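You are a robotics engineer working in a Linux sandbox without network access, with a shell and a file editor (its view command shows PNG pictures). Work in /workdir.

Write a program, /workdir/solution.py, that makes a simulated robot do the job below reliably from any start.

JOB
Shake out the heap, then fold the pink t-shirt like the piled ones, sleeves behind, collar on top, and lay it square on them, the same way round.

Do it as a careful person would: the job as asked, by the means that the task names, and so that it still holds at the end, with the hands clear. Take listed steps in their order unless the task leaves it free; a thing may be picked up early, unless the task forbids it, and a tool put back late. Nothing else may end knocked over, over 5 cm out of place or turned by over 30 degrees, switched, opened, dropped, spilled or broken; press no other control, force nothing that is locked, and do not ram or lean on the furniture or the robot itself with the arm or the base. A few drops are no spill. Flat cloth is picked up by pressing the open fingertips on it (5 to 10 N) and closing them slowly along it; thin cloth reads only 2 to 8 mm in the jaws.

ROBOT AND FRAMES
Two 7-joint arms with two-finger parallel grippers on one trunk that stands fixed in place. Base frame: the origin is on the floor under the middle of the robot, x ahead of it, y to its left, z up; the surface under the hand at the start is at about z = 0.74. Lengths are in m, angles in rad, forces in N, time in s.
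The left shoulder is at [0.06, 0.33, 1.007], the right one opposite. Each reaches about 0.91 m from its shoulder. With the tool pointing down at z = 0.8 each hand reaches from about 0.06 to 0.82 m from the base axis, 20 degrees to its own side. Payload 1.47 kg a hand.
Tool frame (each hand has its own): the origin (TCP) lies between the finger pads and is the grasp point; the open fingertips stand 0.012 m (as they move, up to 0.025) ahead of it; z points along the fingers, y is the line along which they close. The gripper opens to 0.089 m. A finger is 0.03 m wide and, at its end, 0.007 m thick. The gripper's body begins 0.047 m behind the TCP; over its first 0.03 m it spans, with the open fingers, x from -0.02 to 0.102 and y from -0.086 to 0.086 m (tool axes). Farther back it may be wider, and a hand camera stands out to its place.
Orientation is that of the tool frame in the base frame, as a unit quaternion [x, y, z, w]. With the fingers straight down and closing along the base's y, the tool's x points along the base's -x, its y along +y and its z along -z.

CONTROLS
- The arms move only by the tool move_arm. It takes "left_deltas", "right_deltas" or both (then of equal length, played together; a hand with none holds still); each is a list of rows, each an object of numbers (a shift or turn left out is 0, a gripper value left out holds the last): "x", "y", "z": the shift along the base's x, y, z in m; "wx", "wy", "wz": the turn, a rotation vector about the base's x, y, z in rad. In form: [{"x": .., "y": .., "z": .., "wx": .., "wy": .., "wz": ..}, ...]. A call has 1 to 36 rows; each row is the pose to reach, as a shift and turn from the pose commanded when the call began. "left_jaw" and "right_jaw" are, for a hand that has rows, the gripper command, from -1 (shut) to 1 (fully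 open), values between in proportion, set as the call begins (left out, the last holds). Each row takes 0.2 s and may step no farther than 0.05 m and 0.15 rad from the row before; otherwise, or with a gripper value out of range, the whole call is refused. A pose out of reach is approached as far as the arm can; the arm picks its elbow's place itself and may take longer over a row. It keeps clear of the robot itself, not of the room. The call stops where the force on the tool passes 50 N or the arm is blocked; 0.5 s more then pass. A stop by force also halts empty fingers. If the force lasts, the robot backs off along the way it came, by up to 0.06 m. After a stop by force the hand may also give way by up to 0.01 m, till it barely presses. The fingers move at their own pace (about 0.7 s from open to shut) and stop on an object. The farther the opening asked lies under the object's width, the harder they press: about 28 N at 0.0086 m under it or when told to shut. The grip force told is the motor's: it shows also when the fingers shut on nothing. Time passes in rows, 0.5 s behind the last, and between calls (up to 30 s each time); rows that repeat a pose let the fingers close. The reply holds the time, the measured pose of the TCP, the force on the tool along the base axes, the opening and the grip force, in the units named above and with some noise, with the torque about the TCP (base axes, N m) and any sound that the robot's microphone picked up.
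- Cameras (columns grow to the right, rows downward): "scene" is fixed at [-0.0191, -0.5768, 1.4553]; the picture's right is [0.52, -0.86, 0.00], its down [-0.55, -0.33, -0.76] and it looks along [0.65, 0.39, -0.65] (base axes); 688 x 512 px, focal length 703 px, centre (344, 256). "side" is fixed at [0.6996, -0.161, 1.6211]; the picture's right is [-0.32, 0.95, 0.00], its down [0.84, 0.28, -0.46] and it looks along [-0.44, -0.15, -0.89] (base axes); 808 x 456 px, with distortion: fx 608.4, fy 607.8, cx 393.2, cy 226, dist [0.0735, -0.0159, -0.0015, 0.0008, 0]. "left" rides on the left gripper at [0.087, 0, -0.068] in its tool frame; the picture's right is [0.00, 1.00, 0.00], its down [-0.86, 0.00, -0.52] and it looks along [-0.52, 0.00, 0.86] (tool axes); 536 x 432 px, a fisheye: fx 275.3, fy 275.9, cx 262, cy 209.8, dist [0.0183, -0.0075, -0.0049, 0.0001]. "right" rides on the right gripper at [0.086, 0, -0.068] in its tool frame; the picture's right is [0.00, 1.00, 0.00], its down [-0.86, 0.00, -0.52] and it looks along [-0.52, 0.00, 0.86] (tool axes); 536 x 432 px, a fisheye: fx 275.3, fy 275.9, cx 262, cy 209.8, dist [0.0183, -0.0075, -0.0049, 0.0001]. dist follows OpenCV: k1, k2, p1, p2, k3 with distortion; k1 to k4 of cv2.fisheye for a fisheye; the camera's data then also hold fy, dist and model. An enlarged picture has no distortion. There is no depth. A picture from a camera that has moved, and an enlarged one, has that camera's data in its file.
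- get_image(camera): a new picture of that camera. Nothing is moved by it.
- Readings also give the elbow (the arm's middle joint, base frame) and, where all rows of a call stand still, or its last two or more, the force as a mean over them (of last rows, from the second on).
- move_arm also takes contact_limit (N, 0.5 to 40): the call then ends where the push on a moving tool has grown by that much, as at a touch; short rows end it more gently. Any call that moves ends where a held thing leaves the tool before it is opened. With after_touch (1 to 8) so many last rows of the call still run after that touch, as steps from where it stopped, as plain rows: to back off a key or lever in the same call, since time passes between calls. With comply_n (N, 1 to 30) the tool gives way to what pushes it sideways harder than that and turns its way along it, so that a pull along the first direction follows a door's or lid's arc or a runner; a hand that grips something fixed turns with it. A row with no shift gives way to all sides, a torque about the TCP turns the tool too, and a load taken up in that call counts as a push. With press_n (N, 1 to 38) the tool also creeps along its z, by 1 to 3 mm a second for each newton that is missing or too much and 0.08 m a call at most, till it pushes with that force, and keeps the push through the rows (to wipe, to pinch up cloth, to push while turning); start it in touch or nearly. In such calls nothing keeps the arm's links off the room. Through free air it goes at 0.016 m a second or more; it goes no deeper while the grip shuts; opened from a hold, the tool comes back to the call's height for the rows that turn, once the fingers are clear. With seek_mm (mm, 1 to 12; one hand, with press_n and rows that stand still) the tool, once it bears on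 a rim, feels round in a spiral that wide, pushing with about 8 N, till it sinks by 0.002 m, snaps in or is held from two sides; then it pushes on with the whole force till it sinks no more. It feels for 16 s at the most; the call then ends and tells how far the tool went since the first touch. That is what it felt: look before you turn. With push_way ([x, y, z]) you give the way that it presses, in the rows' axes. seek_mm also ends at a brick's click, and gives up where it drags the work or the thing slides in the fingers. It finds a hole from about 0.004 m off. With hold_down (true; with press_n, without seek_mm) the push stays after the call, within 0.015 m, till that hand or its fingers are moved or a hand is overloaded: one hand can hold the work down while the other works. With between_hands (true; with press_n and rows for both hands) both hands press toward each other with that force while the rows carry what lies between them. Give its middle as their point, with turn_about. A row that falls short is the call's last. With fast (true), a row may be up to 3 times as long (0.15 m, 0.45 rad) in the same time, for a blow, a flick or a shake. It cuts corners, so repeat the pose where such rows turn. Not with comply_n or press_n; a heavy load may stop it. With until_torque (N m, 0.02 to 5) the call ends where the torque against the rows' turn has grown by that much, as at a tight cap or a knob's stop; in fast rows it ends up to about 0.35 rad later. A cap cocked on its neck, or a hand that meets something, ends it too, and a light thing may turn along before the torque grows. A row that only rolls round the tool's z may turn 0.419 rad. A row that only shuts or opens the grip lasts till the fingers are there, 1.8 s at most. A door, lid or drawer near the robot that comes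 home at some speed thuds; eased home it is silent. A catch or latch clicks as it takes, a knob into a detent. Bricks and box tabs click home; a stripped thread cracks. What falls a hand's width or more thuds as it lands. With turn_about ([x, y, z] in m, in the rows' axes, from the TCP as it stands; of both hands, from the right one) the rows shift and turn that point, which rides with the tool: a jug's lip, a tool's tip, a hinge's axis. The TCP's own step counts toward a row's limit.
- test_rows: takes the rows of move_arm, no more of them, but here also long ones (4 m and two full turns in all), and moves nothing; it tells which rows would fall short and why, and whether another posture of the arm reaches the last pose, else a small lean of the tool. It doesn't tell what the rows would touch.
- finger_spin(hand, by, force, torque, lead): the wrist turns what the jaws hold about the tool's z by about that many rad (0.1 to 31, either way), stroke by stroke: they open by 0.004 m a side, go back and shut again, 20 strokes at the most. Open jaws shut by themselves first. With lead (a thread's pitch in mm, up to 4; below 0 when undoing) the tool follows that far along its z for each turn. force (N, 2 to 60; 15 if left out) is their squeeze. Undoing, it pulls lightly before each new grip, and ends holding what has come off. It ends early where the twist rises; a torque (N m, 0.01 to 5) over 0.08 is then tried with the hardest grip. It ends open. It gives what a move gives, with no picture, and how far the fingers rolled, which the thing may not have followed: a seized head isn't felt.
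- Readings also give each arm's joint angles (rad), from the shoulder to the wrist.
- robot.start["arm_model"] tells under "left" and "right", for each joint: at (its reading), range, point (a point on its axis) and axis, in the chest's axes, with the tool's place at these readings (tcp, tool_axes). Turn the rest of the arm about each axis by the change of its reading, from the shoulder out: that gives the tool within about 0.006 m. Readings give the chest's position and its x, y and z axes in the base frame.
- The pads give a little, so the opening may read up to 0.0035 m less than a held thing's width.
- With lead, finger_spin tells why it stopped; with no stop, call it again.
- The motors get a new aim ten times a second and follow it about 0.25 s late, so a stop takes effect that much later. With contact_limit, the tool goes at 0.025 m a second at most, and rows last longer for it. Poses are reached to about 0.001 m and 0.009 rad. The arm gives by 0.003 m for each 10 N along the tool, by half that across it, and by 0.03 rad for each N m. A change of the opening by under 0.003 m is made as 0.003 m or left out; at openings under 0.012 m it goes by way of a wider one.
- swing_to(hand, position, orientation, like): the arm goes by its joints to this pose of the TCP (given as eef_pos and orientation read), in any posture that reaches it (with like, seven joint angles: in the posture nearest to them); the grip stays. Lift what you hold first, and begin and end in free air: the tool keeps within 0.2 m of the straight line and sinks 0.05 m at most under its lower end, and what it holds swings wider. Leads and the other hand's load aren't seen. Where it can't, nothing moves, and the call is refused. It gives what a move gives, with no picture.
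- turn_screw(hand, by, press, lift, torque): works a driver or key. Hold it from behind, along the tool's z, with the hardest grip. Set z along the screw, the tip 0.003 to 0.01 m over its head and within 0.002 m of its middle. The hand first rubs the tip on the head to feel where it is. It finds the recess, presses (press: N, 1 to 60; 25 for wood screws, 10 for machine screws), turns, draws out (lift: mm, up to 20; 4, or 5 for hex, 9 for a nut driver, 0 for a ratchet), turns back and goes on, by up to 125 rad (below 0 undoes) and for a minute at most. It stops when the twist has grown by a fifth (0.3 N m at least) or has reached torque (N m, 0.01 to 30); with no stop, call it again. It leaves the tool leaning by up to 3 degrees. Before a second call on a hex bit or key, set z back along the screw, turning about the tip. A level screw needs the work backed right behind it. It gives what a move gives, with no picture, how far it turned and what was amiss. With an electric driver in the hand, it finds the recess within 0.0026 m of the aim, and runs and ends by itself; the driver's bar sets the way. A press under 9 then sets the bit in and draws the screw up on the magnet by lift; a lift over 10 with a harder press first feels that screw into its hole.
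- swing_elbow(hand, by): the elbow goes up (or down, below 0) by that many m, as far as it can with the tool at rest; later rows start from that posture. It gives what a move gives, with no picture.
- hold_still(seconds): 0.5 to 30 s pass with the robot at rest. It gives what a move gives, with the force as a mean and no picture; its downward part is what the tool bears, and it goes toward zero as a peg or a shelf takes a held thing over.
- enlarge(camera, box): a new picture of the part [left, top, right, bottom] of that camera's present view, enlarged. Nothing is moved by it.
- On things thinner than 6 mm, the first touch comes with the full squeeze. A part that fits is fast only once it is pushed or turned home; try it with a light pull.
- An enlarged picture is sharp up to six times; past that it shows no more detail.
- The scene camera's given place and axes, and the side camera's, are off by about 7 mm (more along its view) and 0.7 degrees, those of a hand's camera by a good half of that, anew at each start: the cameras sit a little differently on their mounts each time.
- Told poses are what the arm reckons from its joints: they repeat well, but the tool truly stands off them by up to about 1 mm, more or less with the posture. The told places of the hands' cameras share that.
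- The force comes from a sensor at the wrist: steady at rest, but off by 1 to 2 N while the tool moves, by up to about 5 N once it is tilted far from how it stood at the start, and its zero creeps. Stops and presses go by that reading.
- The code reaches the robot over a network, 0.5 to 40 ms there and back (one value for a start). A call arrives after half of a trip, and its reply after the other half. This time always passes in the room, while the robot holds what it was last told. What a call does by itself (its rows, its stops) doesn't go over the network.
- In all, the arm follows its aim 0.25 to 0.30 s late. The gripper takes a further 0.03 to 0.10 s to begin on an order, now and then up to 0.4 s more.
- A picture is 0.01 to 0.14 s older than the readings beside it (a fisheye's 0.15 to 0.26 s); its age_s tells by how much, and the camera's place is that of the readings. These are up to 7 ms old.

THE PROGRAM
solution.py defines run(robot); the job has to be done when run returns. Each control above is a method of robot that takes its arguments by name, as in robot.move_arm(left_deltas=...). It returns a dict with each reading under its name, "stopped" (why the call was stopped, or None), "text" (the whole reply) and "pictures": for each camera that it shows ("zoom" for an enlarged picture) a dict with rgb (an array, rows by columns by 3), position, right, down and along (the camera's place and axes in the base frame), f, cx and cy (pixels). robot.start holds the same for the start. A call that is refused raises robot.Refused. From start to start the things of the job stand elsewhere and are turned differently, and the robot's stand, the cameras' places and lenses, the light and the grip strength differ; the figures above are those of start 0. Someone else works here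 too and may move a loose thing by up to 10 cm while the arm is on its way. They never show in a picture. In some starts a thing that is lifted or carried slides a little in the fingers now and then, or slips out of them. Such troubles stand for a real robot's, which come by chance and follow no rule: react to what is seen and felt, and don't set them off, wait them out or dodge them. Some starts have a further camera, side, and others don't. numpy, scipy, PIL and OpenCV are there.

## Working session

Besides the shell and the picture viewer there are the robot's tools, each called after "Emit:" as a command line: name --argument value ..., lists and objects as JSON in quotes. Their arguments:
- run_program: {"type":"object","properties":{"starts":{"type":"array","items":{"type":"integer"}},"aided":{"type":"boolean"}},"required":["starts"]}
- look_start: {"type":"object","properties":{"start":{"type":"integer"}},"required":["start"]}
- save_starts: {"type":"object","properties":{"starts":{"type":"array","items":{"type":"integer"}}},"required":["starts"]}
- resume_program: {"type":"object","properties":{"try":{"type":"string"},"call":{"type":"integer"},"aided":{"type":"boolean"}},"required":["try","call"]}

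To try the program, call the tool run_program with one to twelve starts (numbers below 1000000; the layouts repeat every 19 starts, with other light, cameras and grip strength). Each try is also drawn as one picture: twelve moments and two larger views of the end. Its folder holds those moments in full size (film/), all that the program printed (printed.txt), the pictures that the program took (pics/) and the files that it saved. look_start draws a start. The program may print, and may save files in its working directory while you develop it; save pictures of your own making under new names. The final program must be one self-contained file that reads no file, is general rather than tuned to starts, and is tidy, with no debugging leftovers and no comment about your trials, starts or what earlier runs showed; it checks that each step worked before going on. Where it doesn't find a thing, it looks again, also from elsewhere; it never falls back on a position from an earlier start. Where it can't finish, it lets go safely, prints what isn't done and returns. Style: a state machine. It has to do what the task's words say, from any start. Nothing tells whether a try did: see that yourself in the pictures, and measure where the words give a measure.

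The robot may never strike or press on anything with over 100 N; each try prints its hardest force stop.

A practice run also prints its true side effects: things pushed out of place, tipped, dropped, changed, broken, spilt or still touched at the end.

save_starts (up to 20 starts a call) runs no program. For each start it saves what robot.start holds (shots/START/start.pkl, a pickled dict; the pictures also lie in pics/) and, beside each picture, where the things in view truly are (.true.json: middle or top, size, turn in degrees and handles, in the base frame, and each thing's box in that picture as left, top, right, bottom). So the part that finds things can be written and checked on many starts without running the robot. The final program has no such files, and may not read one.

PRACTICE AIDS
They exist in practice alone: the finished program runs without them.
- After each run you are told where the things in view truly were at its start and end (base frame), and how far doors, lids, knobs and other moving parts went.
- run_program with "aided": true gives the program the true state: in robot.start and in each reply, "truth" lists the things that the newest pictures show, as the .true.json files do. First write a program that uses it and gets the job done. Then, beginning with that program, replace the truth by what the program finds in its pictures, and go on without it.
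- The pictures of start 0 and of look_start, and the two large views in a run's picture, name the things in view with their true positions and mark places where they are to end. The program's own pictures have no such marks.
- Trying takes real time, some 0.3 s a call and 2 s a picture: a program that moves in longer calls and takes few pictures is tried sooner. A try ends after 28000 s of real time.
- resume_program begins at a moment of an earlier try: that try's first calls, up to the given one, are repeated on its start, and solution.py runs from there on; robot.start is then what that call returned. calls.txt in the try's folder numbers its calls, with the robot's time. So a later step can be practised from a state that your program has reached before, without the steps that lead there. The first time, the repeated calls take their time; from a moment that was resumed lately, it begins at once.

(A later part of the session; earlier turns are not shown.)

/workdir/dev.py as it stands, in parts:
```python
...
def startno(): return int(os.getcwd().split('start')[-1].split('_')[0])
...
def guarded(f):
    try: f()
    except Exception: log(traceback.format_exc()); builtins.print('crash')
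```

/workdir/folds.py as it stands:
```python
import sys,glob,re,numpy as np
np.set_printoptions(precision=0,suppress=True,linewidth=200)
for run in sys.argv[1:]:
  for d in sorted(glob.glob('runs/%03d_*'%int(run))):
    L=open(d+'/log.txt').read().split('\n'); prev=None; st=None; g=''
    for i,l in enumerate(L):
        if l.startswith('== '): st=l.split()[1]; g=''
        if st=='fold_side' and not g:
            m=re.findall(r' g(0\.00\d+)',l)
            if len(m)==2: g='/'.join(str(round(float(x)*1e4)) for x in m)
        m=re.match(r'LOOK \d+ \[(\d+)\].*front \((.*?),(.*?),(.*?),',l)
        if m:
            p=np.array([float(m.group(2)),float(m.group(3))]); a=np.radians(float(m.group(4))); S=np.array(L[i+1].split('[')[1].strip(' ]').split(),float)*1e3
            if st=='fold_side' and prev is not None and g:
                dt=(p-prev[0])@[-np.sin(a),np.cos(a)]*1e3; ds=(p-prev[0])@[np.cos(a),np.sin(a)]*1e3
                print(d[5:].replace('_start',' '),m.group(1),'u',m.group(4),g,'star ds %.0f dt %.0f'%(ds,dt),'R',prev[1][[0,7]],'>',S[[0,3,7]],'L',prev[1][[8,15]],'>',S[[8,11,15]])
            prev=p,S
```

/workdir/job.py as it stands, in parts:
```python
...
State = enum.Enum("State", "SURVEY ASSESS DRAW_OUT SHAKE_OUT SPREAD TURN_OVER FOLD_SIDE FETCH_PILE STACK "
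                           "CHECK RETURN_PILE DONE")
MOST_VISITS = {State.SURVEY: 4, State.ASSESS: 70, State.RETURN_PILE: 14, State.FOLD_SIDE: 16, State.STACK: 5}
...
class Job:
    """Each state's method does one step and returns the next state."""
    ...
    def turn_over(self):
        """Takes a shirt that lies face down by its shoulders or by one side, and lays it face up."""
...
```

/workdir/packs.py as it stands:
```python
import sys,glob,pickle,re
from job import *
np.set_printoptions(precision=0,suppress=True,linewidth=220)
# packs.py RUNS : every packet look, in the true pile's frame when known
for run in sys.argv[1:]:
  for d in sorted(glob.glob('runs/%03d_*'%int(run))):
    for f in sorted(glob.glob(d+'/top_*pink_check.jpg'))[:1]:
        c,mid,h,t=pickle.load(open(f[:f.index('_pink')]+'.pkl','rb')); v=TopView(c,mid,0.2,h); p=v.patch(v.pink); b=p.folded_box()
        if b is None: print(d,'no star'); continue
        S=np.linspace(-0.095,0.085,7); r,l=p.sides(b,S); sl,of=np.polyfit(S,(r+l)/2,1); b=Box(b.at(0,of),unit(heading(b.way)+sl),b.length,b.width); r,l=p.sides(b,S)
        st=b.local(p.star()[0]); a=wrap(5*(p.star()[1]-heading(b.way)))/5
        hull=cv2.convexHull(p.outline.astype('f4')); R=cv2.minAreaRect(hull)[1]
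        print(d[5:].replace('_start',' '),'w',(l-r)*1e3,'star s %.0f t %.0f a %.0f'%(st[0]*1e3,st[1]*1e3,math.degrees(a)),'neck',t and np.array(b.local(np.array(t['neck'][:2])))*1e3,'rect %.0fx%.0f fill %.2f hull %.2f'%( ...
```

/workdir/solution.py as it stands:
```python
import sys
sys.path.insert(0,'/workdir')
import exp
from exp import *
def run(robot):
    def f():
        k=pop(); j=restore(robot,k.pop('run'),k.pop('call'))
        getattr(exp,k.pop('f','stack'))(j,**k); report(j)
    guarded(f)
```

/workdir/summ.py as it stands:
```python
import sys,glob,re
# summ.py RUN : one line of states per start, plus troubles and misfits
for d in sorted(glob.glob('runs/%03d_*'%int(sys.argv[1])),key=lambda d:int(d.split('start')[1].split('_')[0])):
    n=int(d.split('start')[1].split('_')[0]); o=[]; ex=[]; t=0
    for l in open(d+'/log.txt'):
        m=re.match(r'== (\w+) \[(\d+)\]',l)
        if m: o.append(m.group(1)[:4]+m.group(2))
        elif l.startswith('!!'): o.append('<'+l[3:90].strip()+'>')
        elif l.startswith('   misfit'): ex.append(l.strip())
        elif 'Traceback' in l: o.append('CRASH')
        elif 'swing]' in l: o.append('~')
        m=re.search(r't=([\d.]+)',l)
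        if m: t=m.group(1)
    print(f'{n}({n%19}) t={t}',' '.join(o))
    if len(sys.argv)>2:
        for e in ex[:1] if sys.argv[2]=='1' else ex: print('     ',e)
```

```bash
cd /workdir && cat > drv.py <<'E'
import sys
sys.path.insert(0,'/workdir')
from dev import *
REJECT={134:1,141:1,145:2}; FLIP=(144,139)
def run(robot):
    n=startno(); Job.troubles=6; job.MOST_VISITS[State.DRAW_OUT]=6; job.MOST_VISITS[State.STACK]=2 if n in REJECT else 1
    f=Job.fault_of; Job.fault_of=lambda s,p: 'forced' if s.visits[State.CHECK]==REJECT.get(n) else f(s,p)
    g=Job.fold_side
    def fold(s):
        if n in FLIP and s.visits[State.FOLD_SIDE]==1: return s.turn_over()
        return g(s)
    Job.fold_side=fold
    guarded(Job(robot).run)
E
cp drv.py solution.py; timeout 570 python t2.py 3 2 1 6 14 8
```

```text
3 (0.34,-0.56,10) dock (0.33,-0.25,-6) 0.20 lean 0.0 t0 place (0.47,-0.00,0) [0.15, 0.16] t33 folds [0.02, 0.02] stack 0.64 back 0.000
2 (0.35,-0.23,9) dock (0.35,-0.33,-7) 0.12 lean 0.0 t1 place (0.48,0.10,10) [0.19, 0.2] t21 folds [0.03, 0.03] stack 0.56 back 0.000
1 (0.40,-0.80,-31) dock (0.53,-0.26,5) 0.07 lean 0.0 t0 place (0.47,-0.00,0) [0.15, 0.16] t5 folds [0.02, 0.02] stack 0.51 back 0.000
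6 (0.44,-0.24,-6) dock (0.44,-0.24,-6) 0.05 lean 9.0 t0 place (0.48,0.10,10) [0.17, 0.18] t20 folds [0.03, 0.03] stack 0.42
14 (0.47,-0.23,-20) dock (0.47,-0.23,-20) 0.08 lean 9.0 t0 place (0.51,0.12,10) [0.2, 0.24] t18 folds [0.04, 0.05] stack 0.33
8 (0.68,-0.34,10) dock (0.67,-0.13,-2) 0.23 lean 0.0 t0 place (0.61,0.12,0) [2.01] t8 folds [0.91, 0.59] stack 0.43 back 0.000
```

Emit:
run_program --starts '[134,136,138,139,140,141,142,144,145,146,147,148]' --aided true

```text
start 134: the program ran to its end; ended at 868 s after 513 calls; force stops 0; side effects: none; picture: runs/046_start134/film.png
truly, at the start (base frame, m): pink t-shirt middle [0.473, -0.442, 0.766], its own corners (two of the hem, then the upper outer ends) [[0.491, -0.447, 0.741], [0.455, -0.391, 0.741], [0.431, -0.357, 0.745], [0.543, -0.512, 0.741]], the middle of its top edge [0.467, -0.327, 0.741], 24% lying open
truly, at the end (base frame, m): pink t-shirt middle [0.416, -0.8, 0.794], its own corners (two of the hem, then the upper outer ends) [[0.526, -0.805, 0.787], [0.449, -0.939, 0.798], [0.452, -0.861, 0.788], [0.456, -0.825, 0.786]], the middle of its top edge [0.519, -0.834, 0.784], 29% lying open; folded teal t-shirt middle [0.419, -0.805, 0.771], turned -122.0 degrees; folded purple t-shirt middle [0.421, -0.804, 0.75], turned -123.0 degrees

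start 136: the program ran to its end; ended at 239 s after 154 calls; force stops 0; side effects: tee pile was pushed out of place; picture: runs/046_start136/film.png
truly, at the start (base frame, m): pink t-shirt middle [0.4, -0.232, 0.766], its own corners (two of the hem, then the upper outer ends) [[0.417, -0.239, 0.741], [0.385, -0.181, 0.741], [0.364, -0.144, 0.745], [0.464, -0.308, 0.741]], the middle of its top edge [0.403, -0.117, 0.741], 24% lying open; folded teal t-shirt middle [0.343, -0.56, 0.771], turned -80.0 degrees; folded purple t-shirt middle [0.351, -0.552, 0.75], turned -81.0 degrees
truly, at the end (base frame, m): pink t-shirt middle [0.465, -0.008, 0.748], its own corners (two of the hem, then the upper outer ends) [[0.236, 0.031, 0.742], [0.242, -0.038, 0.742], [0.572, 0.009, 0.741], [0.564, -0.036, 0.745]], the middle of its top edge [0.662, 0.004, 0.742], 52% lying open

start 138: the program ran to its end; ended at 354 s after 206 calls; force stops 0; side effects: none; picture: runs/046_start138/film.png
truly, at the start (base frame, m): pink t-shirt middle [0.42, 0.003, 0.766], its own corners (two of the hem, then the upper outer ends) [[0.434, -0.011, 0.741], [0.426, 0.056, 0.741], [0.42, 0.097, 0.745], [0.451, -0.091, 0.741]], the middle of its top edge [0.466, 0.108, 0.741], 24% lying open; folded teal t-shirt middle [0.457, -0.325, 0.771], turned -99.0 degrees; folded purple t-shirt middle [0.463, -0.333, 0.75], turned -100.0 degrees
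truly, at the end (base frame, m): pink t-shirt middle [0.447, -0.327, 0.794], its own corners (two of the hem, then the upper outer ends) [[0.552, -0.263, 0.782], [0.52, -0.389, 0.795], [0.492, -0.346, 0.792], [0.508, -0.363, 0.792]], the middle of its top edge [0.562, -0.341, 0.783], 29% lying open; folded teal t-shirt middle [0.451, -0.335, 0.771], turned -103.0 degrees; folded purple t-shirt middle [0.458, -0.34, 0.75], turned -103.0 degrees

start 139: the program ran to its end; ended at 736 s after 418 calls; force stops 0; side effects: none; picture: runs/046_start139/film.png
truly, at the start (base frame, m): pink t-shirt middle [0.524, 0.118, 0.766], its own corners (two of the hem, then the upper outer ends) [[0.543, 0.119, 0.741], [0.489, 0.158, 0.741], [0.454, 0.182, 0.745], [0.615, 0.078, 0.741]], the middle of its top edge [0.477, 0.223, 0.741], 24% lying open; folded teal t-shirt middle [0.437, -0.236, 0.771], turned -96.0 degrees; folded purple t-shirt middle [0.443, -0.241, 0.75], turned -97.0 degrees
truly, at the end (base frame, m): pink t-shirt middle [0.602, 0.146, 0.751], its own corners (two of the hem, then the upper outer ends) [[0.381, 0.013, 0.752], [0.508, 0.242, 0.742], [0.578, 0.281, 0.746], [0.647, -0.051, 0.751]], the middle of its top edge [0.615, 0.207, 0.762], 48% lying open

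start 140: the program ran to its end; ended at 253 s after 163 calls; force stops 0; side effects: none; picture: runs/046_start140/film.png
truly, at the start (base frame, m): pink t-shirt middle [0.56, 0.079, 0.766], its own corners (two of the hem, then the upper outer ends) [[0.576, 0.069, 0.741], [0.553, 0.132, 0.741], [0.538, 0.171, 0.745], [0.612, -0.005, 0.741]], the middle of its top edge [0.58, 0.192, 0.741], 24% lying open; folded teal t-shirt middle [0.46, -0.198, 0.771], turned -94.0 degrees; folded purple t-shirt middle [0.466, -0.2, 0.75], turned -95.0 degrees
truly, at the end (base frame, m): pink t-shirt middle [0.447, -0.2, 0.798], its own corners (two of the hem, then the upper outer ends) [[0.534, -0.164, 0.795], [0.528, -0.246, 0.8], [0.491, -0.213, 0.789], [0.507, -0.228, 0.805]], the middle of its top edge [0.55, -0.214, 0.783], 26% lying open

start 141: the program ran to its end; ended at 258 s after 169 calls; force stops 0; side effects: tee is still touched; picture: runs/046_start141/film.png
truly, at the start (base frame, m): pink t-shirt middle [0.637, -0.123, 0.766], its own corners (two of the hem, then the upper outer ends) [[0.654, -0.132, 0.741], [0.628, -0.07, 0.741], [0.611, -0.031, 0.745], [0.693, -0.204, 0.741]], the middle of its top edge [0.652, -0.009, 0.741], 24% lying open; folded teal t-shirt middle [0.682, -0.345, 0.771], turned -80.0 degrees; folded purple t-shirt middle [0.69, -0.337, 0.75], turned -81.0 degrees
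truly, at the end (base frame, m): pink t-shirt middle [0.634, 0.142, 0.746], its own corners (two of the hem, then the upper outer ends) [[0.41, 0.271, 0.751], [0.405, 0.077, 0.741], [0.719, 0.142, 0.741], [0.719, 0.296, 0.742]], the middle of its top edge [0.832, 0.123, 0.742], 69% lying open

start 142: the program ran to its end; ended at 230 s after 132 calls; force stops 0; side effects: none; picture: runs/046_start142/film.png
truly, at the start (base frame, m): pink t-shirt middle [0.512, 0.03, 0.766], its own corners (two of the hem, then the upper outer ends) [[0.527, 0.019, 0.741], [0.51, 0.083, 0.741], [0.498, 0.124, 0.745], [0.556, -0.059, 0.741]], the middle of its top edge [0.542, 0.141, 0.741], 24% lying open; folded teal t-shirt middle [0.559, -0.263, 0.771], turned -77.0 degrees; folded purple t-shirt middle [0.566, -0.255, 0.75], turned -78.0 degrees
truly, at the end (base frame, m): pink t-shirt middle [0.552, -0.265, 0.796], its own corners (two of the hem, then the upper outer ends) [[0.645, -0.194, 0.787], [0.662, -0.271, 0.795], [0.598, -0.225, 0.791], [0.596, -0.293, 0.802]], the middle of its top edge [0.651, -0.226, 0.791], 26% lying open; folded teal t-shirt middle [0.559, -0.263, 0.771], turned -77.0 degrees; folded purple t-shirt middle [0.566, -0.255, 0.75], turned -78.0 degrees

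start 144: the program ran to its end; ended at 461 s after 265 calls; force stops 0; side effects: none; picture: runs/046_start144/film.png
truly, at the start (base frame, m): pink t-shirt middle [0.573, -0.449, 0.766], its own corners (two of the hem, then the upper outer ends) [[0.589, -0.458, 0.741], [0.565, -0.396, 0.741], [0.55, -0.357, 0.745], [0.625, -0.532, 0.741]], the middle of its top edge [0.592, -0.335, 0.741], 24% lying open; folded teal t-shirt middle [0.559, -0.751, 0.771], turned -67.0 degrees; folded purple t-shirt middle [0.565, -0.749, 0.75], turned -68.0 degrees
truly, at the end (base frame, m): pink t-shirt middle [0.514, 0.074, 0.747], its own corners (two of the hem, then the upper outer ends) [[0.304, 0.136, 0.746], [0.296, -0.059, 0.745], [0.591, -0.068, 0.741], [0.659, 0.167, 0.759]], the middle of its top edge [0.706, 0.096, 0.753], 76% lying open
crash

start 145: the program ran to its end; ended at 904 s after 500 calls; force stops 0; side effects: none; picture: runs/046_start145/film.png
truly, at the start (base frame, m): pink t-shirt middle [0.554, -0.45, 0.766], its own corners (two of the hem, then the upper outer ends) [[0.573, -0.449, 0.741], [0.519, -0.41, 0.741], [0.484, -0.386, 0.745], [0.644, -0.49, 0.741]], the middle of its top edge [0.507, -0.345, 0.741], 24% lying open; folded teal t-shirt middle [0.483, -0.7, 0.771], turned -60.0 degrees; folded purple t-shirt middle [0.488, -0.7, 0.75], turned -62.0 degrees
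truly, at the end (base frame, m): pink t-shirt middle [0.618, -0.068, 0.752], its own corners (two of the hem, then the upper outer ends) [[0.67, -0.216, 0.742], [0.433, -0.22, 0.747], [0.645, -0.225, 0.759], [0.617, 0.075, 0.763]], the middle of its top edge [0.614, 0.027, 0.758], 43% lying open

start 146: the program ran to its end; ended at 602 s after 344 calls; force stops 0; side effects: none; picture: runs/046_start146/film.png
truly, at the start (base frame, m): pink t-shirt middle [0.485, -0.392, 0.766], its own corners (two of the hem, then the upper outer ends) [[0.503, -0.398, 0.741], [0.467, -0.341, 0.741], [0.444, -0.306, 0.745], [0.553, -0.463, 0.741]], the middle of its top edge [0.481, -0.277, 0.741], 24% lying open; folded teal t-shirt middle [0.459, -0.636, 0.771], turned -85.0 degrees; folded purple t-shirt middle [0.468, -0.631, 0.75], turned -86.0 degrees
truly, at the end (base frame, m): pink t-shirt middle [0.457, -0.631, 0.796], its own corners (two of the hem, then the upper outer ends) [[0.555, -0.585, 0.788], [0.551, -0.739, 0.762], [0.514, -0.632, 0.796], [0.516, -0.617, 0.792]], the middle of its top edge [0.56, -0.621, 0.785], 28% lying open; folded teal t-shirt middle [0.458, -0.627, 0.771], turned -89.0 degrees; folded purple t-shirt middle [0.466, -0.63, 0.75], turned -89.0 degrees

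start 147: the program ran to its end; ended at 248 s after 144 calls; force stops 0; side effects: none; picture: runs/046_start147/film.png
truly, at the start (base frame, m): pink t-shirt middle [0.512, 0.051, 0.766], its own corners (two of the hem, then the upper outer ends) [[0.529, 0.042, 0.741], [0.503, 0.104, 0.741], [0.486, 0.142, 0.745], [0.567, -0.031, 0.741]], the middle of its top edge [0.527, 0.165, 0.741], 24% lying open; folded teal t-shirt middle [0.473, -0.228, 0.771], turned -110.0 degrees; folded purple t-shirt middle [0.478, -0.229, 0.75], turned -111.0 degrees
truly, at the end (base frame, m): pink t-shirt middle [0.461, -0.232, 0.792], its own corners (two of the hem, then the upper outer ends) [[0.567, -0.217, 0.791], [0.536, -0.346, 0.791], [0.51, -0.263, 0.8], [0.511, -0.26, 0.788]], the middle of its top edge [0.559, -0.272, 0.788], 31% lying open

start 148: the program ran to its end; ended at 416 s after 255 calls; force stops 0; side effects: none; picture: runs/046_start148/film.png
truly, at the start (base frame, m): pink t-shirt middle [0.542, -0.384, 0.766], its own corners (two of the hem, then the upper outer ends) [[0.56, -0.392, 0.741], [0.529, -0.332, 0.741], [0.51, -0.295, 0.745], [0.603, -0.462, 0.741]], the middle of its top edge [0.549, -0.27, 0.741], 24% lying open; folded teal t-shirt middle [0.548, -0.711, 0.771], turned -69.0 degrees; folded purple t-shirt middle [0.554, -0.708, 0.75], turned -70.0 degrees
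truly, at the end (base frame, m): pink t-shirt middle [0.549, -0.705, 0.796], its own corners (two of the hem, then the upper outer ends) [[0.631, -0.617, 0.786], [0.654, -0.736, 0.79], [0.614, -0.679, 0.793], [0.598, -0.739, 0.807]], the middle of its top edge [0.64, -0.644, 0.785], 28% lying open; folded teal t-shirt middle [0.554, -0.696, 0.771], turned -72.0 degrees; folded purple t-shirt middle [0.563, -0.695, 0.75], turned -73.0 degrees
```

```bash
cd /workdir; python summ.py 46 | cut -c1-1100; python packs.py 46; python folds.py 46 | cut -c1-150; grep -A22 Traceback runs/046_start144/log.txt | tail -12
```

```text
134(1) t=867.9 surv0 draw20 shak34 draw50 shak64 shak80 spre96 fold113 fold126 fetc139 ~ ~ ~ ~ ~ stac158 chec177 <The shirt is taken off the pile again: forced.> draw180 retu194 ~ shak212 shak228 ~ ~ shak246 spre262 turn279 draw293 shak307 shak323 shak339 draw355 shak369 ~ ~ shak387 spre403 fold420 fold433 ~ fetc447 ~ ~ ~ ~ stac465 chec479 ~ retu483 ~ ~ chec496 retu499 chec510 <Not done: the pink t-shirt lies on the pile, but it does not fit the pile's edges.>
136(3) t=239.2 surv0 draw17 shak31 spre47 ~ ~ ~ fold67 fold80 fetc93 <FETCH_PILE: the arms block each other's way> fetc109 ~ ~ <FETCH_PILE: the arms block each other's way> fetc119 <FETCH_PILE: the arms block each other's way> fetc127 <FETCH_PILE: the arms block each other's way> fetc135 <FETCH_PILE: the arms block each other's way> fetc143 <FETCH_PILE: the arms block each other's way> fetc151 <STOP fetch_pile the arms block each other's way> <The pink t-shirt lies folded on the pile.>
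138(5) t=354.5 surv0 ~ ~ draw19 shak33 shak49 draw65 shak79 shak95 spre111 fold128 fold141 fetc154 stac168 chec187 ~ ~ retu192 chec203 <Not done: the pink t-shirt lies on the pile, but it does not fit the pile's edges.>
139(6) t=736.0 surv0 ~ ~ ~ draw20 shak34 ~ ~ ~ shak53 spre69 ~ turn87 turn101 spre115 ~ ~ shak134 draw150 shak168 ~ ~ ~ shak187 spre203 ~ turn221 turn235 shak249 draw265 shak283 shak299 shak315 ~ ~ draw333 shak351 draw367 shak381 ~ ~ ~ shak400 <Not done: SHAKE_OUT failed too often. The pink t-shirt does not lie neatly on the pile.>
140(7) t=252.7 surv0 ~ draw18 shak32 shak48 spre64 fold81 fold94 fetc107 ~ ~ ~ stac113 <STACK: stopped in row 3 (right hand): the arm was blocked (forearm on something outside> <While letting go: stopped in row 1 (right hand): the arm was blocked (forearm on someth> ~ chec138 <CHECK: the arms block each other's way> chec143 <CHECK: the arms block each other's way> chec148 <CHECK: the arms block each other's way> chec153 <CHECK: the arms block each other's way> chec158 <CHECK: the arms block each other's way> chec163 <STOP check the arms block each other's way> <The pink t-shirt lies folded on the pile.>
141(8) t=258.4 surv0 ~ ~ draw19 <DRAW_OUT: a hand holds no cloth> draw30 <DRAW_OUT: a hand holds no cloth> draw41 shak55 shak71 spre87 fold104 fold117 ~ ~ <FOLD_SIDE: a hand holds no cloth> <While letting go: the way is not clear> fold130 <FOLD_SIDE: a hand holds no cloth> <While letting go: the way is not clear> fold141 <FOLD_SIDE: a hand holds no cloth> <While letting go: the way is not clear> fold152 <FOLD_SIDE: a hand holds no cloth> <While letting go: the way is not clear> fold163 <STOP fold_side a hand holds no cloth> <The pink t-shirt lies folded on the pile.>
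142(9) t=229.6 surv0 ~ draw18 shak32 shak48 spre64 fold81 fold94 fetc107 stac110 chec124 ~ ~ ~ ~ ~ <The pink t-shirt lies folded on the pile.>
144(11) t=461.0 surv0 draw20 shak34 spre50 spre67 spre84 spre101 spre118 shak135 shak151 draw167 shak181 shak197 spre213 ~ turn231 ~ ~ ~ spre248 turn265 CRASH
145(12) t=903.8 surv0 draw20 shak34 shak50 spre66 ~ ~ fold85 fold98 fetc111 stac125 chec144 ~ ~ retu149 chec160 <The shirt is taken off the pile again: forced.> draw163 shak177 ~ ~ shak195 turn211 spre225 ~ ~ spre244 shak261 draw277 shak291 shak307 ~ ~ spre325 turn342 turn356 <TURN_OVER: stopped in row 9 (left hand): the held thing left the tool; the commanded po> draw371 shak385 shak401 turn417 shak431 ~ ~ ~ ~ ~ draw452 shak466 shak482 <Not done: SHAKE_OUT failed too often. The pink t-shirt does not lie neatly on the pile.>
146(13) t=602.3 surv0 draw20 shak34 draw50 shak64 shak80 shak96 draw112 shak126 shak142 shak158 spre174 ~ ~ turn193 draw207 shak221 shak237 spre253 ~ ~ fold272 fold285 fetc298 stac312 chec326 ~ retu330 chec341 <Not done: the pink t-shirt lies on the pile, but it does not fit the pile's edges.>
147(14) t=247.8 surv0 ~ draw18 shak32 shak48 spre64 fold81 fold94 fetc107 ~ ~ ~ stac113 <STACK: stopped in row 4 (right hand): the arm was blocked; the commanded pose is now th> <ASSESS: stopped in row 2 (right hand): the arm was blocked (forearm on something outsid> chec136 <CHECK: the arms block each other's way> <ASSESS: the arms block each other's way> <ASSESS: the arms block each other's way> <ASSESS: the arms block each other's way> <STOP assess the arms block each other's way> <The pink t-shirt lies folded on the pile.>
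148(15) t=416.3 surv0 draw20 shak34 shak50 shak66 draw82 shak96 shak112 spre128 spre145 ~ ~ spre164 fold181 fold194 fetc207 ~ ~ ~ stac224 chec238 retu241 chec252 <The pink t-shirt lies folded on the pile.>
046 134 w [163. 175. 186. 195. 202. 206. 206.] star s -23 t -6 a -2 neck [102. -15.] rect 220x208 fill 0.86 hull 0.89 top 0.819 None
046 138 w [150. 165. 179. 192. 209. 209. 192.] star s -20 t 10 a 1 neck [109.  11.] rect 225x211 fill 0.83 hull 0.85 top 0.819 None
046 140 w [173. 185. 189. 195. 203. 209. 206.] star s -21 t -6 a -5 neck [ 98. -16.] rect 240x211 fill 0.87 hull 0.90 top 0.823 None
046 142 w [158. 160. 167. 174. 184. 190. 186.] star s -29 t 11 a -0 neck [97. 18.] rect 223x194 fill 0.84 hull 0.88 top 0.823 None
046 145 w [162. 167. 177. 186. 195. 197. 194.] star s -16 t -1 a -3 neck [105.  -4.] rect 227x199 fill 0.86 hull 0.90 top 0.831 None
046 146 w [162. 174. 186. 199. 208. 214. 203.] star s -26 t 10 a 2 neck [92. 17.] rect 232x214 fill 0.82 hull 0.85 top 0.836 None
046 148 w [152. 162. 173. 182. 194. 200. 189.] star s -21 t 15 a 4 neck [104.  25.] rect 215x201 fill 0.85 hull 0.87 top 0.825 None
046 134 126 u 3 68/59 star ds -1 dt -29 R [-147. -169.] > [-72. -73. -75.] L [147. 172.] > [153. 158. 169.]
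046 134 139 u -0 40/37 star ds -1 dt 15 R [-72. -75.] > [-81. -85. -72.] L [153. 169.] > [90. 89. 94.]
046 134 433 u 0 37/37 star ds 2 dt 29 R [-143. -149.] > [-150. -149. -150.] L [151. 166.] > [66. 65. 76.]
046 134 447 u 2 28/65 star ds -2 dt -13 R [-150. -150.] > [-102. -101. -105.] L [66. 76.] > [74. 74. 75.]
046 136 80 u 4 44/48 star ds -1 dt -19 R [-154. -151.] > [-72. -74. -91.] L [149. 177.] > [157. 161. 181.]
046 136 93 u 1 44/56 star ds 1 dt 21 R [-72. -91.] > [-89. -87. -88.] L [157. 181.] > [92. 91. 89.]
046 138 141 u 12 48/36 star ds -3 dt -33 R [-162. -164.] > [-81. -85. -82.] L [148. 161.] > [154. 154. 160.]
046 138 154 u 10 40/40 star ds -1 dt 24 R [-81. -82.] > [-106.  -99.  -83.] L [154. 160.] > [68. 63. 71.]
046 140 94 u 11 44/54 star ds 3 dt -30 R [-142. -174.] > [-76. -75. -79.] L [143. 161.] > [162. 161. 165.]
046 140 107 u 7 37/68 star ds 1 dt 15 R [-76. -79.] > [-85. -81. -72.] L [162. 165.] > [82. 78. 94.]
046 141 117 u -2 32/32 star ds 11 dt -30 R [-158. -168.] > [-93. -92. -91.] L [151. 176.] > [158. 156. 166.]
046 142 94 u 11 51/51 star ds 4 dt -27 R [-158. -171.] > [-86. -87. -88.] L [148. 166.] > [155. 155. 166.]
046 142 107 u 8 32/40 star ds -0 dt 14 R [-86. -88.] > [ -99. -100.  -86.] L [155. 166.] > [67. 66. 83.]
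046 145 98 u 1 24/33 star ds 7 dt -26 R [-148. -164.] > [-83. -84. -86.] L [153. 166.] > [155. 160. 166.]
046 145 111 u -4 36/36 star ds -1 dt 13 R [-83. -86.] > [-98. -96. -89.] L [155. 166.] > [78. 78. 89.]
046 146 285 u 7 61/35 star ds 8 dt 30 R [-147. -169.] > [-152. -155. -166.] L [151. 184.] > [65. 68. 75.]
046 146 298 u 10 32/43 star ds 0 dt -21 R [-152. -166.] > [ -96.  -91. -102.] L [65. 75.] > [88. 84. 76.]
046 147 94 u 8 35/33 star ds 3 dt 28 R [-154. -173.] > [-155. -159. -169.] L [154. 175.] > [67. 71. 78.]
046 147 107 u 10 48/33 star ds 0 dt -21 R [-155. -169.] > [-105. -101.  -97.] L [67. 78.] > [88. 87. 83.]
046 148 194 u 0 33/67 star ds 0 dt -32 R [-144. -169.] > [-68. -79. -83.] L [130. 132.] > [151. 155. 142.]
046 148 207 u -4 63/30 star ds -2 dt 16 R [-68. -83.] > [-95. -96. -83.] L [151. 142.] > [65. 65. 80.]
    state = getattr(self, state.name.lower())()
  File "solution.py", line 10, in fold
    if n in FLIP and s.visits[State.FOLD_SIDE]==1: return s.turn_over()
                                                          ~~~~~~~~~~~^^
  File "/workdir/dev.py", line 51, in step
    try: r=inner(s)
           ~~~~~^^^
  File "/workdir/job.py", line 358, in turn_over
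    hem = self.cloth.hems()[0][1]
          ~~~~~~~~~~~~~~~~~^^^
IndexError: list index out of range
```

```bash
cd /workdir && grep room runs/046_start{136,140,147,141}/log.txt; echo 136; grep -A22 -m1 '== fetch_pile' runs/046_start136/log.txt | cut -c1-260; echo 140;  grep -A32 -m1 '== stack' runs/046_start140/log.txt | cut -c1-260; echo 147;  grep -A30 -m1 '== stack' runs/046_start147/log.txt | cut -c1-260
```

```text
runs/046_start136/log.txt:room [ 0.19  -0.876  0.376  0.04 ]
runs/046_start140/log.txt:room [ 0.283 -0.581  0.685  0.041]
runs/046_start147/log.txt:room [ 0.283 -0.59   0.67   0.04 ]
runs/046_start141/log.txt:room [ 0.376 -0.695  0.577  0.04 ]
136
== fetch_pile [93] t=174.7
  [95 t=177.9] l[0.36 0.4  1.05] [0. 0. 0.] F[0. 0. 0.] g0.0252 | r[ 0.284 -0.552  1.077] [0.3 0.  0. ] F[-0.  0. -0.] g0.0888 E [-0.29  1.25] 
LOOK 9 pile (0.346,-0.553,11,0.219x0.180) ([0.343, -0.56, 0.771], 10.0)
  [98 t=180.2] l[0.36 0.4  1.05] [0. 0. 0.] F[ 0. -0. -0.] g0.0252 | r[ 0.371 -0.682  0.86 ] [-0.   0.  -1.4] F[ 0.  0. -1.] g0.0888 E [-0.38  1.29] 
  [100 t=181.4] r[ 0.37  -0.683  0.801] [ 0.  -0.  -1.4] F[0. 0. 0.] g0.0888 E [-0.4   1.28] 
  [101 t=185.2] r[ 0.37  -0.682  0.727] [-0.  -0.  -1.4] F[-0.  0.  1.] g0.0888 E [-0.43  1.26] stopped in row 9 (right hand): the force on the tool changed by as much as was asked; the 
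  [102 t=186.5] r[ 0.366 -0.661  0.729] [ 0.   0.  -1.4] F[-0. -0.  0.] g0.0888 E [-0.42  1.26] 
  [103 t=191.0] r[ 0.322 -0.353  0.731] [-0.   0.  -1.7] F[ 0.  0. -0.] g0.0888 E [-0.33  1.3 ] 
  [104 t=192.3] r[ 0.321 -0.368  0.859] [ 0.  -0.  -1.7] F[-0.  0. -0.] g0.0888 E [-0.32  1.27] 
!! FETCH_PILE: the arms block each other's way
  [105 t=193.7] l[0.36 0.4  1.05] [0. 0. 0.] F[0. 0. 0.] g0.04 | r[ 0.321 -0.368  0.86 ] [ 0.  -0.  -1.7] F[-0.  0. -0.] g0.0888 E [-0.32  1.27] 
  [106 t=194.4] l[0.36 0.4  1.05] [0. 0. 0.] F[-0. -0.  0.] g0.04 | r[ 0.32  -0.368  0.88 ] [ 0.  -0.  -1.7] F[-0.  0. -0.] g0.0888 E [-0.31  1.27] 
  [108 t=196.8] l[0.36 0.4  1.05] [0. 0. 0.] F[0. 0. 0.] g0.04 | r[ 0.397 -0.002  1.198] [ 0.2 -0.   0. ] F[-0.  0. -0.] g0.0888 E [-0.3  1.3] 
LOOK 10 [109] at [ 0.453 -0.001] area 0.077 hems [] front (0.544,0.001,1,0.000x0.000) 0.0 {'lies_open': 0.52, 'top_z': 0.766}
   sides [-0.091 -0.09  -0.091 -0.089 -0.087 -0.087 -0.087 -0.089  0.092  0.09   0.089  0.09   0.088  0.087  0.086  0.09 ]
== fetch_pile [109] t=196.8
  [110 swing] right [ 0.12 -0.09  0.7   1.43 -0.12  1.61  0.81] [ 0.061  0.006 -0.055 -0.003 -0.008  0.003  0.007] None
  [111 swing] right [-0.24 -0.14  1.    1.43 -0.06  1.61  0.76] [ 0.001  0.    -0.002 -0.001  0.002  0.002  0.003] None
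  [113 t=201.8] l[0.36  0.4   1.051] [0. 0. 0.] F[-0.  0.  0.] g0.04 | r[ 0.285 -0.553  1.078] [0.2 0.  0. ] F[-1.  0. -0.] g0.0888 E [-0.32  1.24] 
!! FETCH_PILE: the arms block each other's way
  [115 t=203.0] l[0.36  0.4   1.051] [0. 0. 0.] F[-0.  0.  0.] g0.04 | r[ 0.285 -0.553  1.078] [ 0.2 -0.   0. ] F[-0.  0. -0.] g0.0888 E [-0.32  1.24] 
  [116 t=203.8] l[0.36  0.4   1.051] [0. 0. 0.] F[0. 0. 0.] g0.04 | r[ 0.285 -0.553  1.078] [ 0.2 -0.   0. ] F[-0.  0. -0.] g0.0888 E [-0.32  1.24] 
  [118 t=206.2] l[0.36  0.4   1.049] [-0. -0. -0.] F[-0.  0. -0.] g0.04 | r[ 0.398 -0.002  1.199] [0.3 0.  0. ] F[-0.  0. -0.] g0.0888 E [-0.28  1.3 ] 
140
== stack [113] t=187.2
  [115 t=189.5] l[0.36 0.4  1.05] [-0. -0. -0.] F[-0. -0. -0.] g0.0255 | r[0.438 0.107 1.191] [0.3 0.1 0. ] F[ 0. -0.  0.] g0.0887 E [-0.09  1.18] 
LOOK 11 [116] at [0.529 0.138] area 0.068 hems [] front (0.620,0.149,8,0.000x0.000) 0.0 {'lies_open': 0.47, 'top_z': 0.776}
   sides [-0.085 -0.084 -0.083 -0.082 -0.08  -0.077 -0.075 -0.072  0.082  0.081  0.08   0.077  0.079  0.082  0.087  0.094]
  [118 t=193.8] l[0.512 0.222 0.833] [ 0.  -0.3  1.7] F[ 0. -1. -0.] g0.0394 | r[0.541 0.047 0.833] [-0.   0.2 -1.4] F[ 1. -0. -0.] g0.0394 E [-0.04  1.05] 
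  [120 t=195.3] l[0.519 0.185 0.753] [ 0.1 -0.3  1.7] F[ 0. -1. -0.] g0.0394 | r[0.535 0.086 0.754] [-0.   0.2 -1.4] F[ 0. -0.  0.] g0.0394 E [-0.04  1.02] 
  [121 t=196.9] l[0.521 0.181 0.747] [ 0.1 -0.3  1.7] F[-1.  0.  9.] g0.0401 | r[0.536 0.088 0.746] [-0.   0.2 -1.4] F[-1. -1.  9.] g0.0401 E [-0.04  1.01] 
  [122 t=198.0] l[0.522 0.18  0.747] [ 0.1 -0.3  1.7] F[ 1. -0.  8.] g0.0041 | r[0.537 0.089 0.746] [-0.   0.2 -1.4] F[2. 1. 9.] g0.0061 E [-0.04  1.01] 
  [123 t=200.2] l[0.522 0.181 0.748] [ 0.1 -0.3  1.7] F[ 0. -1.  1.] g0.0401 | r[0.537 0.089 0.748] [-0.   0.2 -1.4] F[0. 0. 1.] g0.0394 E [-0.04  1.01] 
  [124 t=200.9] l[0.514 0.197 0.777] [ 0.1 -0.3  1.7] F[-0. -1. -0.] g0.0401 | r[0.534 0.078 0.775] [-0.   0.2 -1.4] F[ 0. -0.  0.] g0.0401 E [-0.04  1.03] 
  [125 t=201.8] l[0.519 0.185 0.754] [ 0.1 -0.3  1.7] F[-0. -1.  0.] g0.0401 | r[0.535 0.085 0.753] [-0.   0.2 -1.4] F[0. 0. 0.] g0.0401 E [-0.04  1.02] 
  [126 t=203.3] l[0.521 0.18  0.746] [ 0.1 -0.3  1.7] F[-2.  1. 11.] g0.0408 | r[0.536 0.088 0.746] [-0.   0.2 -1.4] F[-1. -2. 10.] g0.0405 E [-0.04  1.02] 
  [127 t=208.9] l[0.522 0.179 0.747] [ 0.1 -0.3  1.7] F[-2. -0. 11.] g0.0071 | r[0.537 0.089 0.746] [-0.   0.2 -1.4] F[ 1. -0. 10.] g0.0082 E [-0.04  1.02] 
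  [128 t=211.3] l[0.517 0.183 1.029] [ 0.  -0.3  1.7] F[-0. -1. -0.] g0.0065 | r[0.533 0.087 1.027] [-0.   0.2 -1.4] F[ 1.  0. -0.] g0.0071 E [-0.09  1.14] 
  [129 t=214.9] l[ 0.596 -0.155  1.033] [ 0.1 -0.4  1.5] F[ 0. -1. -0.] g0.0065 | r[ 0.591 -0.251  1.035] [ 0.   0.1 -1.6] F[ 0.  0. -0.] g0.0071 E [-0.14  1.16] 
  [130 t=219.4] l[ 0.363 -0.142  0.799] [ 0.3 -0.4  1.5] F[ 0. -1. -0.] g0.0065 | r[ 0.358 -0.237  0.798] [ 0.2  0.2 -1.6] F[ 1. -1.  1.] g0.0071 E [-0.44  1.28] 
  [131 t=220.3] l[ 0.363 -0.142  0.799] [ 0.3 -0.4  1.5] F[-0. -1. -1.] g0.0252 | r[ 0.358 -0.237  0.798] [ 0.2  0.2 -1.6] F[ 0. -0.  0.] g0.0252 E [-0.44  1.28] 
  [132 t=221.3] l[ 0.355 -0.145  0.846] [ 0.3 -0.4  1.5] F[ 3. -2.  5.] g0.0252 | r[ 0.346 -0.239  0.835] [ 0.2  0.2 -1.6] F[-1. -0.  0.] g0.0252 E [-0.47  1.25] stopped in row 3 (right hand): the arm was blocked (forearm on something outside); the com
     > the right forearm leant on something, up to 34 N
     > stops so far: 1
!! STACK: stopped in row 3 (right hand): the arm was blocked (forearm on something outside); the commanded pose is now the measured one
  [133 t=223.5] l[ 0.355 -0.144  0.846] [ 0.3 -0.4  1.5] F[-0. -1. -1.] g0.0405 | r[ 0.347 -0.239  0.836] [ 0.2  0.2 -1.6] F[ 0. -0.  0.] g0.0401 E [-0.48  1.25] 
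     > the right forearm leant on something, up to 31 N
     > hardest press of base, trunk or arm so far: 31 N
     > stops so far: 1
  [134 t=225.7] l[ 0.354 -0.143  0.848] [ 0.3 -0.4  1.5] F[-0. -0. -1.] g0.0405 | r[ 0.347 -0.242  0.838] [ 0.2  0.2 -1.6] F[0. 0. 0.] g0.0401 E [-0.47  1.25] stopped in row 1 (right hand): the arm was blocked (forearm on something outside); the com
     > the right forearm leant on something, up to 64 N
     > hardest press of base, trunk or arm so far: 64 N
     > stops so far: 2
!! While letting go: stopped in row 1 (right hand): the arm was blocked (forearm on something outside); the commanded pose is now the measured one
  [135 swing] left [ 0.48  0.21  0.5   2.31 -0.56  0.21  2.98] [ 0.038 -0.007 -0.037  0.004  0.007 -0.004 -0.002] None
  [137 t=232.7] l[0.36 0.4  1.05] [0. 0. 0.] F[ 0. -0. -0.] g0.0405 | r[ 0.394 -0.195  1.198] [0.2 0.  0. ] F[ 0. -0.  0.] g0.0887 E [-0.47  1.27] 
     > hardest press of base, trunk or arm so far: 64 N
147
== stack [113] t=191.9
  [115 t=194.2] l[0.36 0.4  1.05] [-0.  0.  0.] F[ 1. -0. -0.] g0.0253 | r[0.453 0.098 1.196] [ 0.3  0.  -0. ] F[-0. -0. -0.] g0.0889 E [-0.1   1.19] 
LOOK 11 [116] at [0.53  0.121] area 0.082 hems [] front (0.619,0.144,10,0.000x0.000) 0.0 {'lies_open': 0.53, 'top_z': 0.763}
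   sides [-0.105 -0.103 -0.101 -0.101 -0.101 -0.101 -0.102 -0.098  0.088  0.089  0.088  0.087  0.086  0.085  0.084  0.083]
  [118 t=199.1] l[0.519 0.208 0.832] [ 0.1 -0.3  1.7] F[ 1. -1.  0.] g0.04 | r[0.548 0.036 0.833] [-0.   0.2 -1.4] F[ 0.  1. -0.] g0.0405 E [-0.05  1.05] 
  [120 t=200.6] l[0.525 0.173 0.753] [ 0.1 -0.3  1.7] F[ 1. -1.  0.] g0.04 | r[0.542 0.072 0.753] [-0.   0.2 -1.4] F[0. 1. 0.] g0.0405 E [-0.04  1.02] 
  [121 t=202.2] l[0.527 0.169 0.747] [ 0.1 -0.3  1.7] F[-1.  1.  9.] g0.0405 | r[0.543 0.074 0.744] [-0.   0.2 -1.4] F[-1. -1.  9.] g0.0407 E [-0.04  1.01] 
  [122 t=207.8] l[0.528 0.168 0.747] [ 0.1 -0.3  1.7] F[-1. -1. 10.] g0.0068 | r[0.544 0.075 0.745] [-0.   0.2 -1.4] F[1. 0. 9.] g0.0059 E [-0.04  1.01] 
  [123 t=210.1] l[0.523 0.17  1.033] [ 0.  -0.3  1.7] F[ 1. -0. -1.] g0.0059 | r[0.539 0.074 1.031] [-0.   0.2 -1.4] F[ 0.  1. -0.] g0.0055 E [-0.09  1.15] 
  [124 t=214.1] l[ 0.618 -0.231  1.04 ] [ 0.3 -0.5  1.3] F[ 1. -1. -0.] g0.0059 | r[ 0.588 -0.323  1.04 ] [ 0.   0.1 -1.9] F[ 0.  0. -0.] g0.0055 E [-0.15  1.16] 
  [125 t=219.0] l[ 0.392 -0.156  0.798] [ 0.2 -0.4  1.2] F[ 1. -1.  1.] g0.0048 | r[ 0.362 -0.247  0.798] [ 0.2  0.1 -1.9] F[-0.  0.  1.] g0.0055 E [-0.43  1.28] 
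  [126 t=220.0] l[ 0.392 -0.156  0.798] [ 0.2 -0.4  1.2] F[ 0. -1.  0.] g0.0249 | r[ 0.362 -0.247  0.798] [ 0.2  0.1 -1.9] F[-0.  0.  0.] g0.0244 E [-0.43  1.28] 
  [127 t=221.3] l[ 0.404 -0.145  0.881] [ 0.2 -0.4  1.2] F[3. 0. 4.] g0.0249 | r[ 0.36  -0.26   0.875] [ 0.3  0.1 -1.9] F[-1.  0. -0.] g0.0249 E [-0.47  1.23] stopped in row 4 (right hand): the arm was blocked; the commanded pose is now the measured
     > the right forearm leant on something, up to 32 N
     > stops so far: 1
!! STACK: stopped in row 4 (right hand): the arm was blocked; the commanded pose is now the measured one
  [128 t=222.7] l[ 0.399 -0.145  0.876] [ 0.2 -0.4  1.2] F[ 0. -1.  0.] g0.04 | r[ 0.361 -0.26   0.875] [ 0.3  0.1 -1.9] F[-0.  0. -0.] g0.0396 E [-0.48  1.23] 
     > the right forearm leant on something, up to 25 N
     > stops so far: 1
  [129 t=224.3] l[ 0.4   -0.145  0.88 ] [ 0.2 -0.4  1.2] F[ 1. -0.  0.] g0.04 | r[ 0.36  -0.26   0.879] [ 0.3  0.1 -1.9] F[-0.  0. -0.] g0.0396 E [-0.48  1.23] 
     > the right forearm leant on something, up to 33 N
     > hardest press of base, trunk or arm so far: 33 N
     > stops so far: 1
  [131 t=227.8] l[ 0.406 -0.146  0.881] [ 0.2 -0.4  1.3] F[ 7.  2. -0.] g0.04 | r[ 0.366 -0.265  0.881] [ 0.3  0.1 -1.9] F[0. 2. 0.] g0.0889 E [-0.47  1.23] stopped in row 2 (right hand): the arm was blocked (forearm on something outside); the com
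     > the right forearm leant on something, up to 61 N
     > hardest press of base, trunk or arm so far: 54 N
     > stops so far: 2
!! ASSESS: stopped in row 2 (right hand): the arm was blocked (forearm on something outside); the commanded pose is now the measured one
  [132 t=229.0] l[ 0.402 -0.148  0.88 ] [ 0.2 -0.4  1.2] F[ 0. -1.  0.] g0.04 | r[ 0.365 -0.263  0.881] [ 0.3  0.1 -1.9] F[-1.  0. -0.] g0.0889 E [-0.48  1.23] 
     > the right forearm leant on something, up to 43 N
     > hardest press of base, trunk or arm so far: 54 N
```

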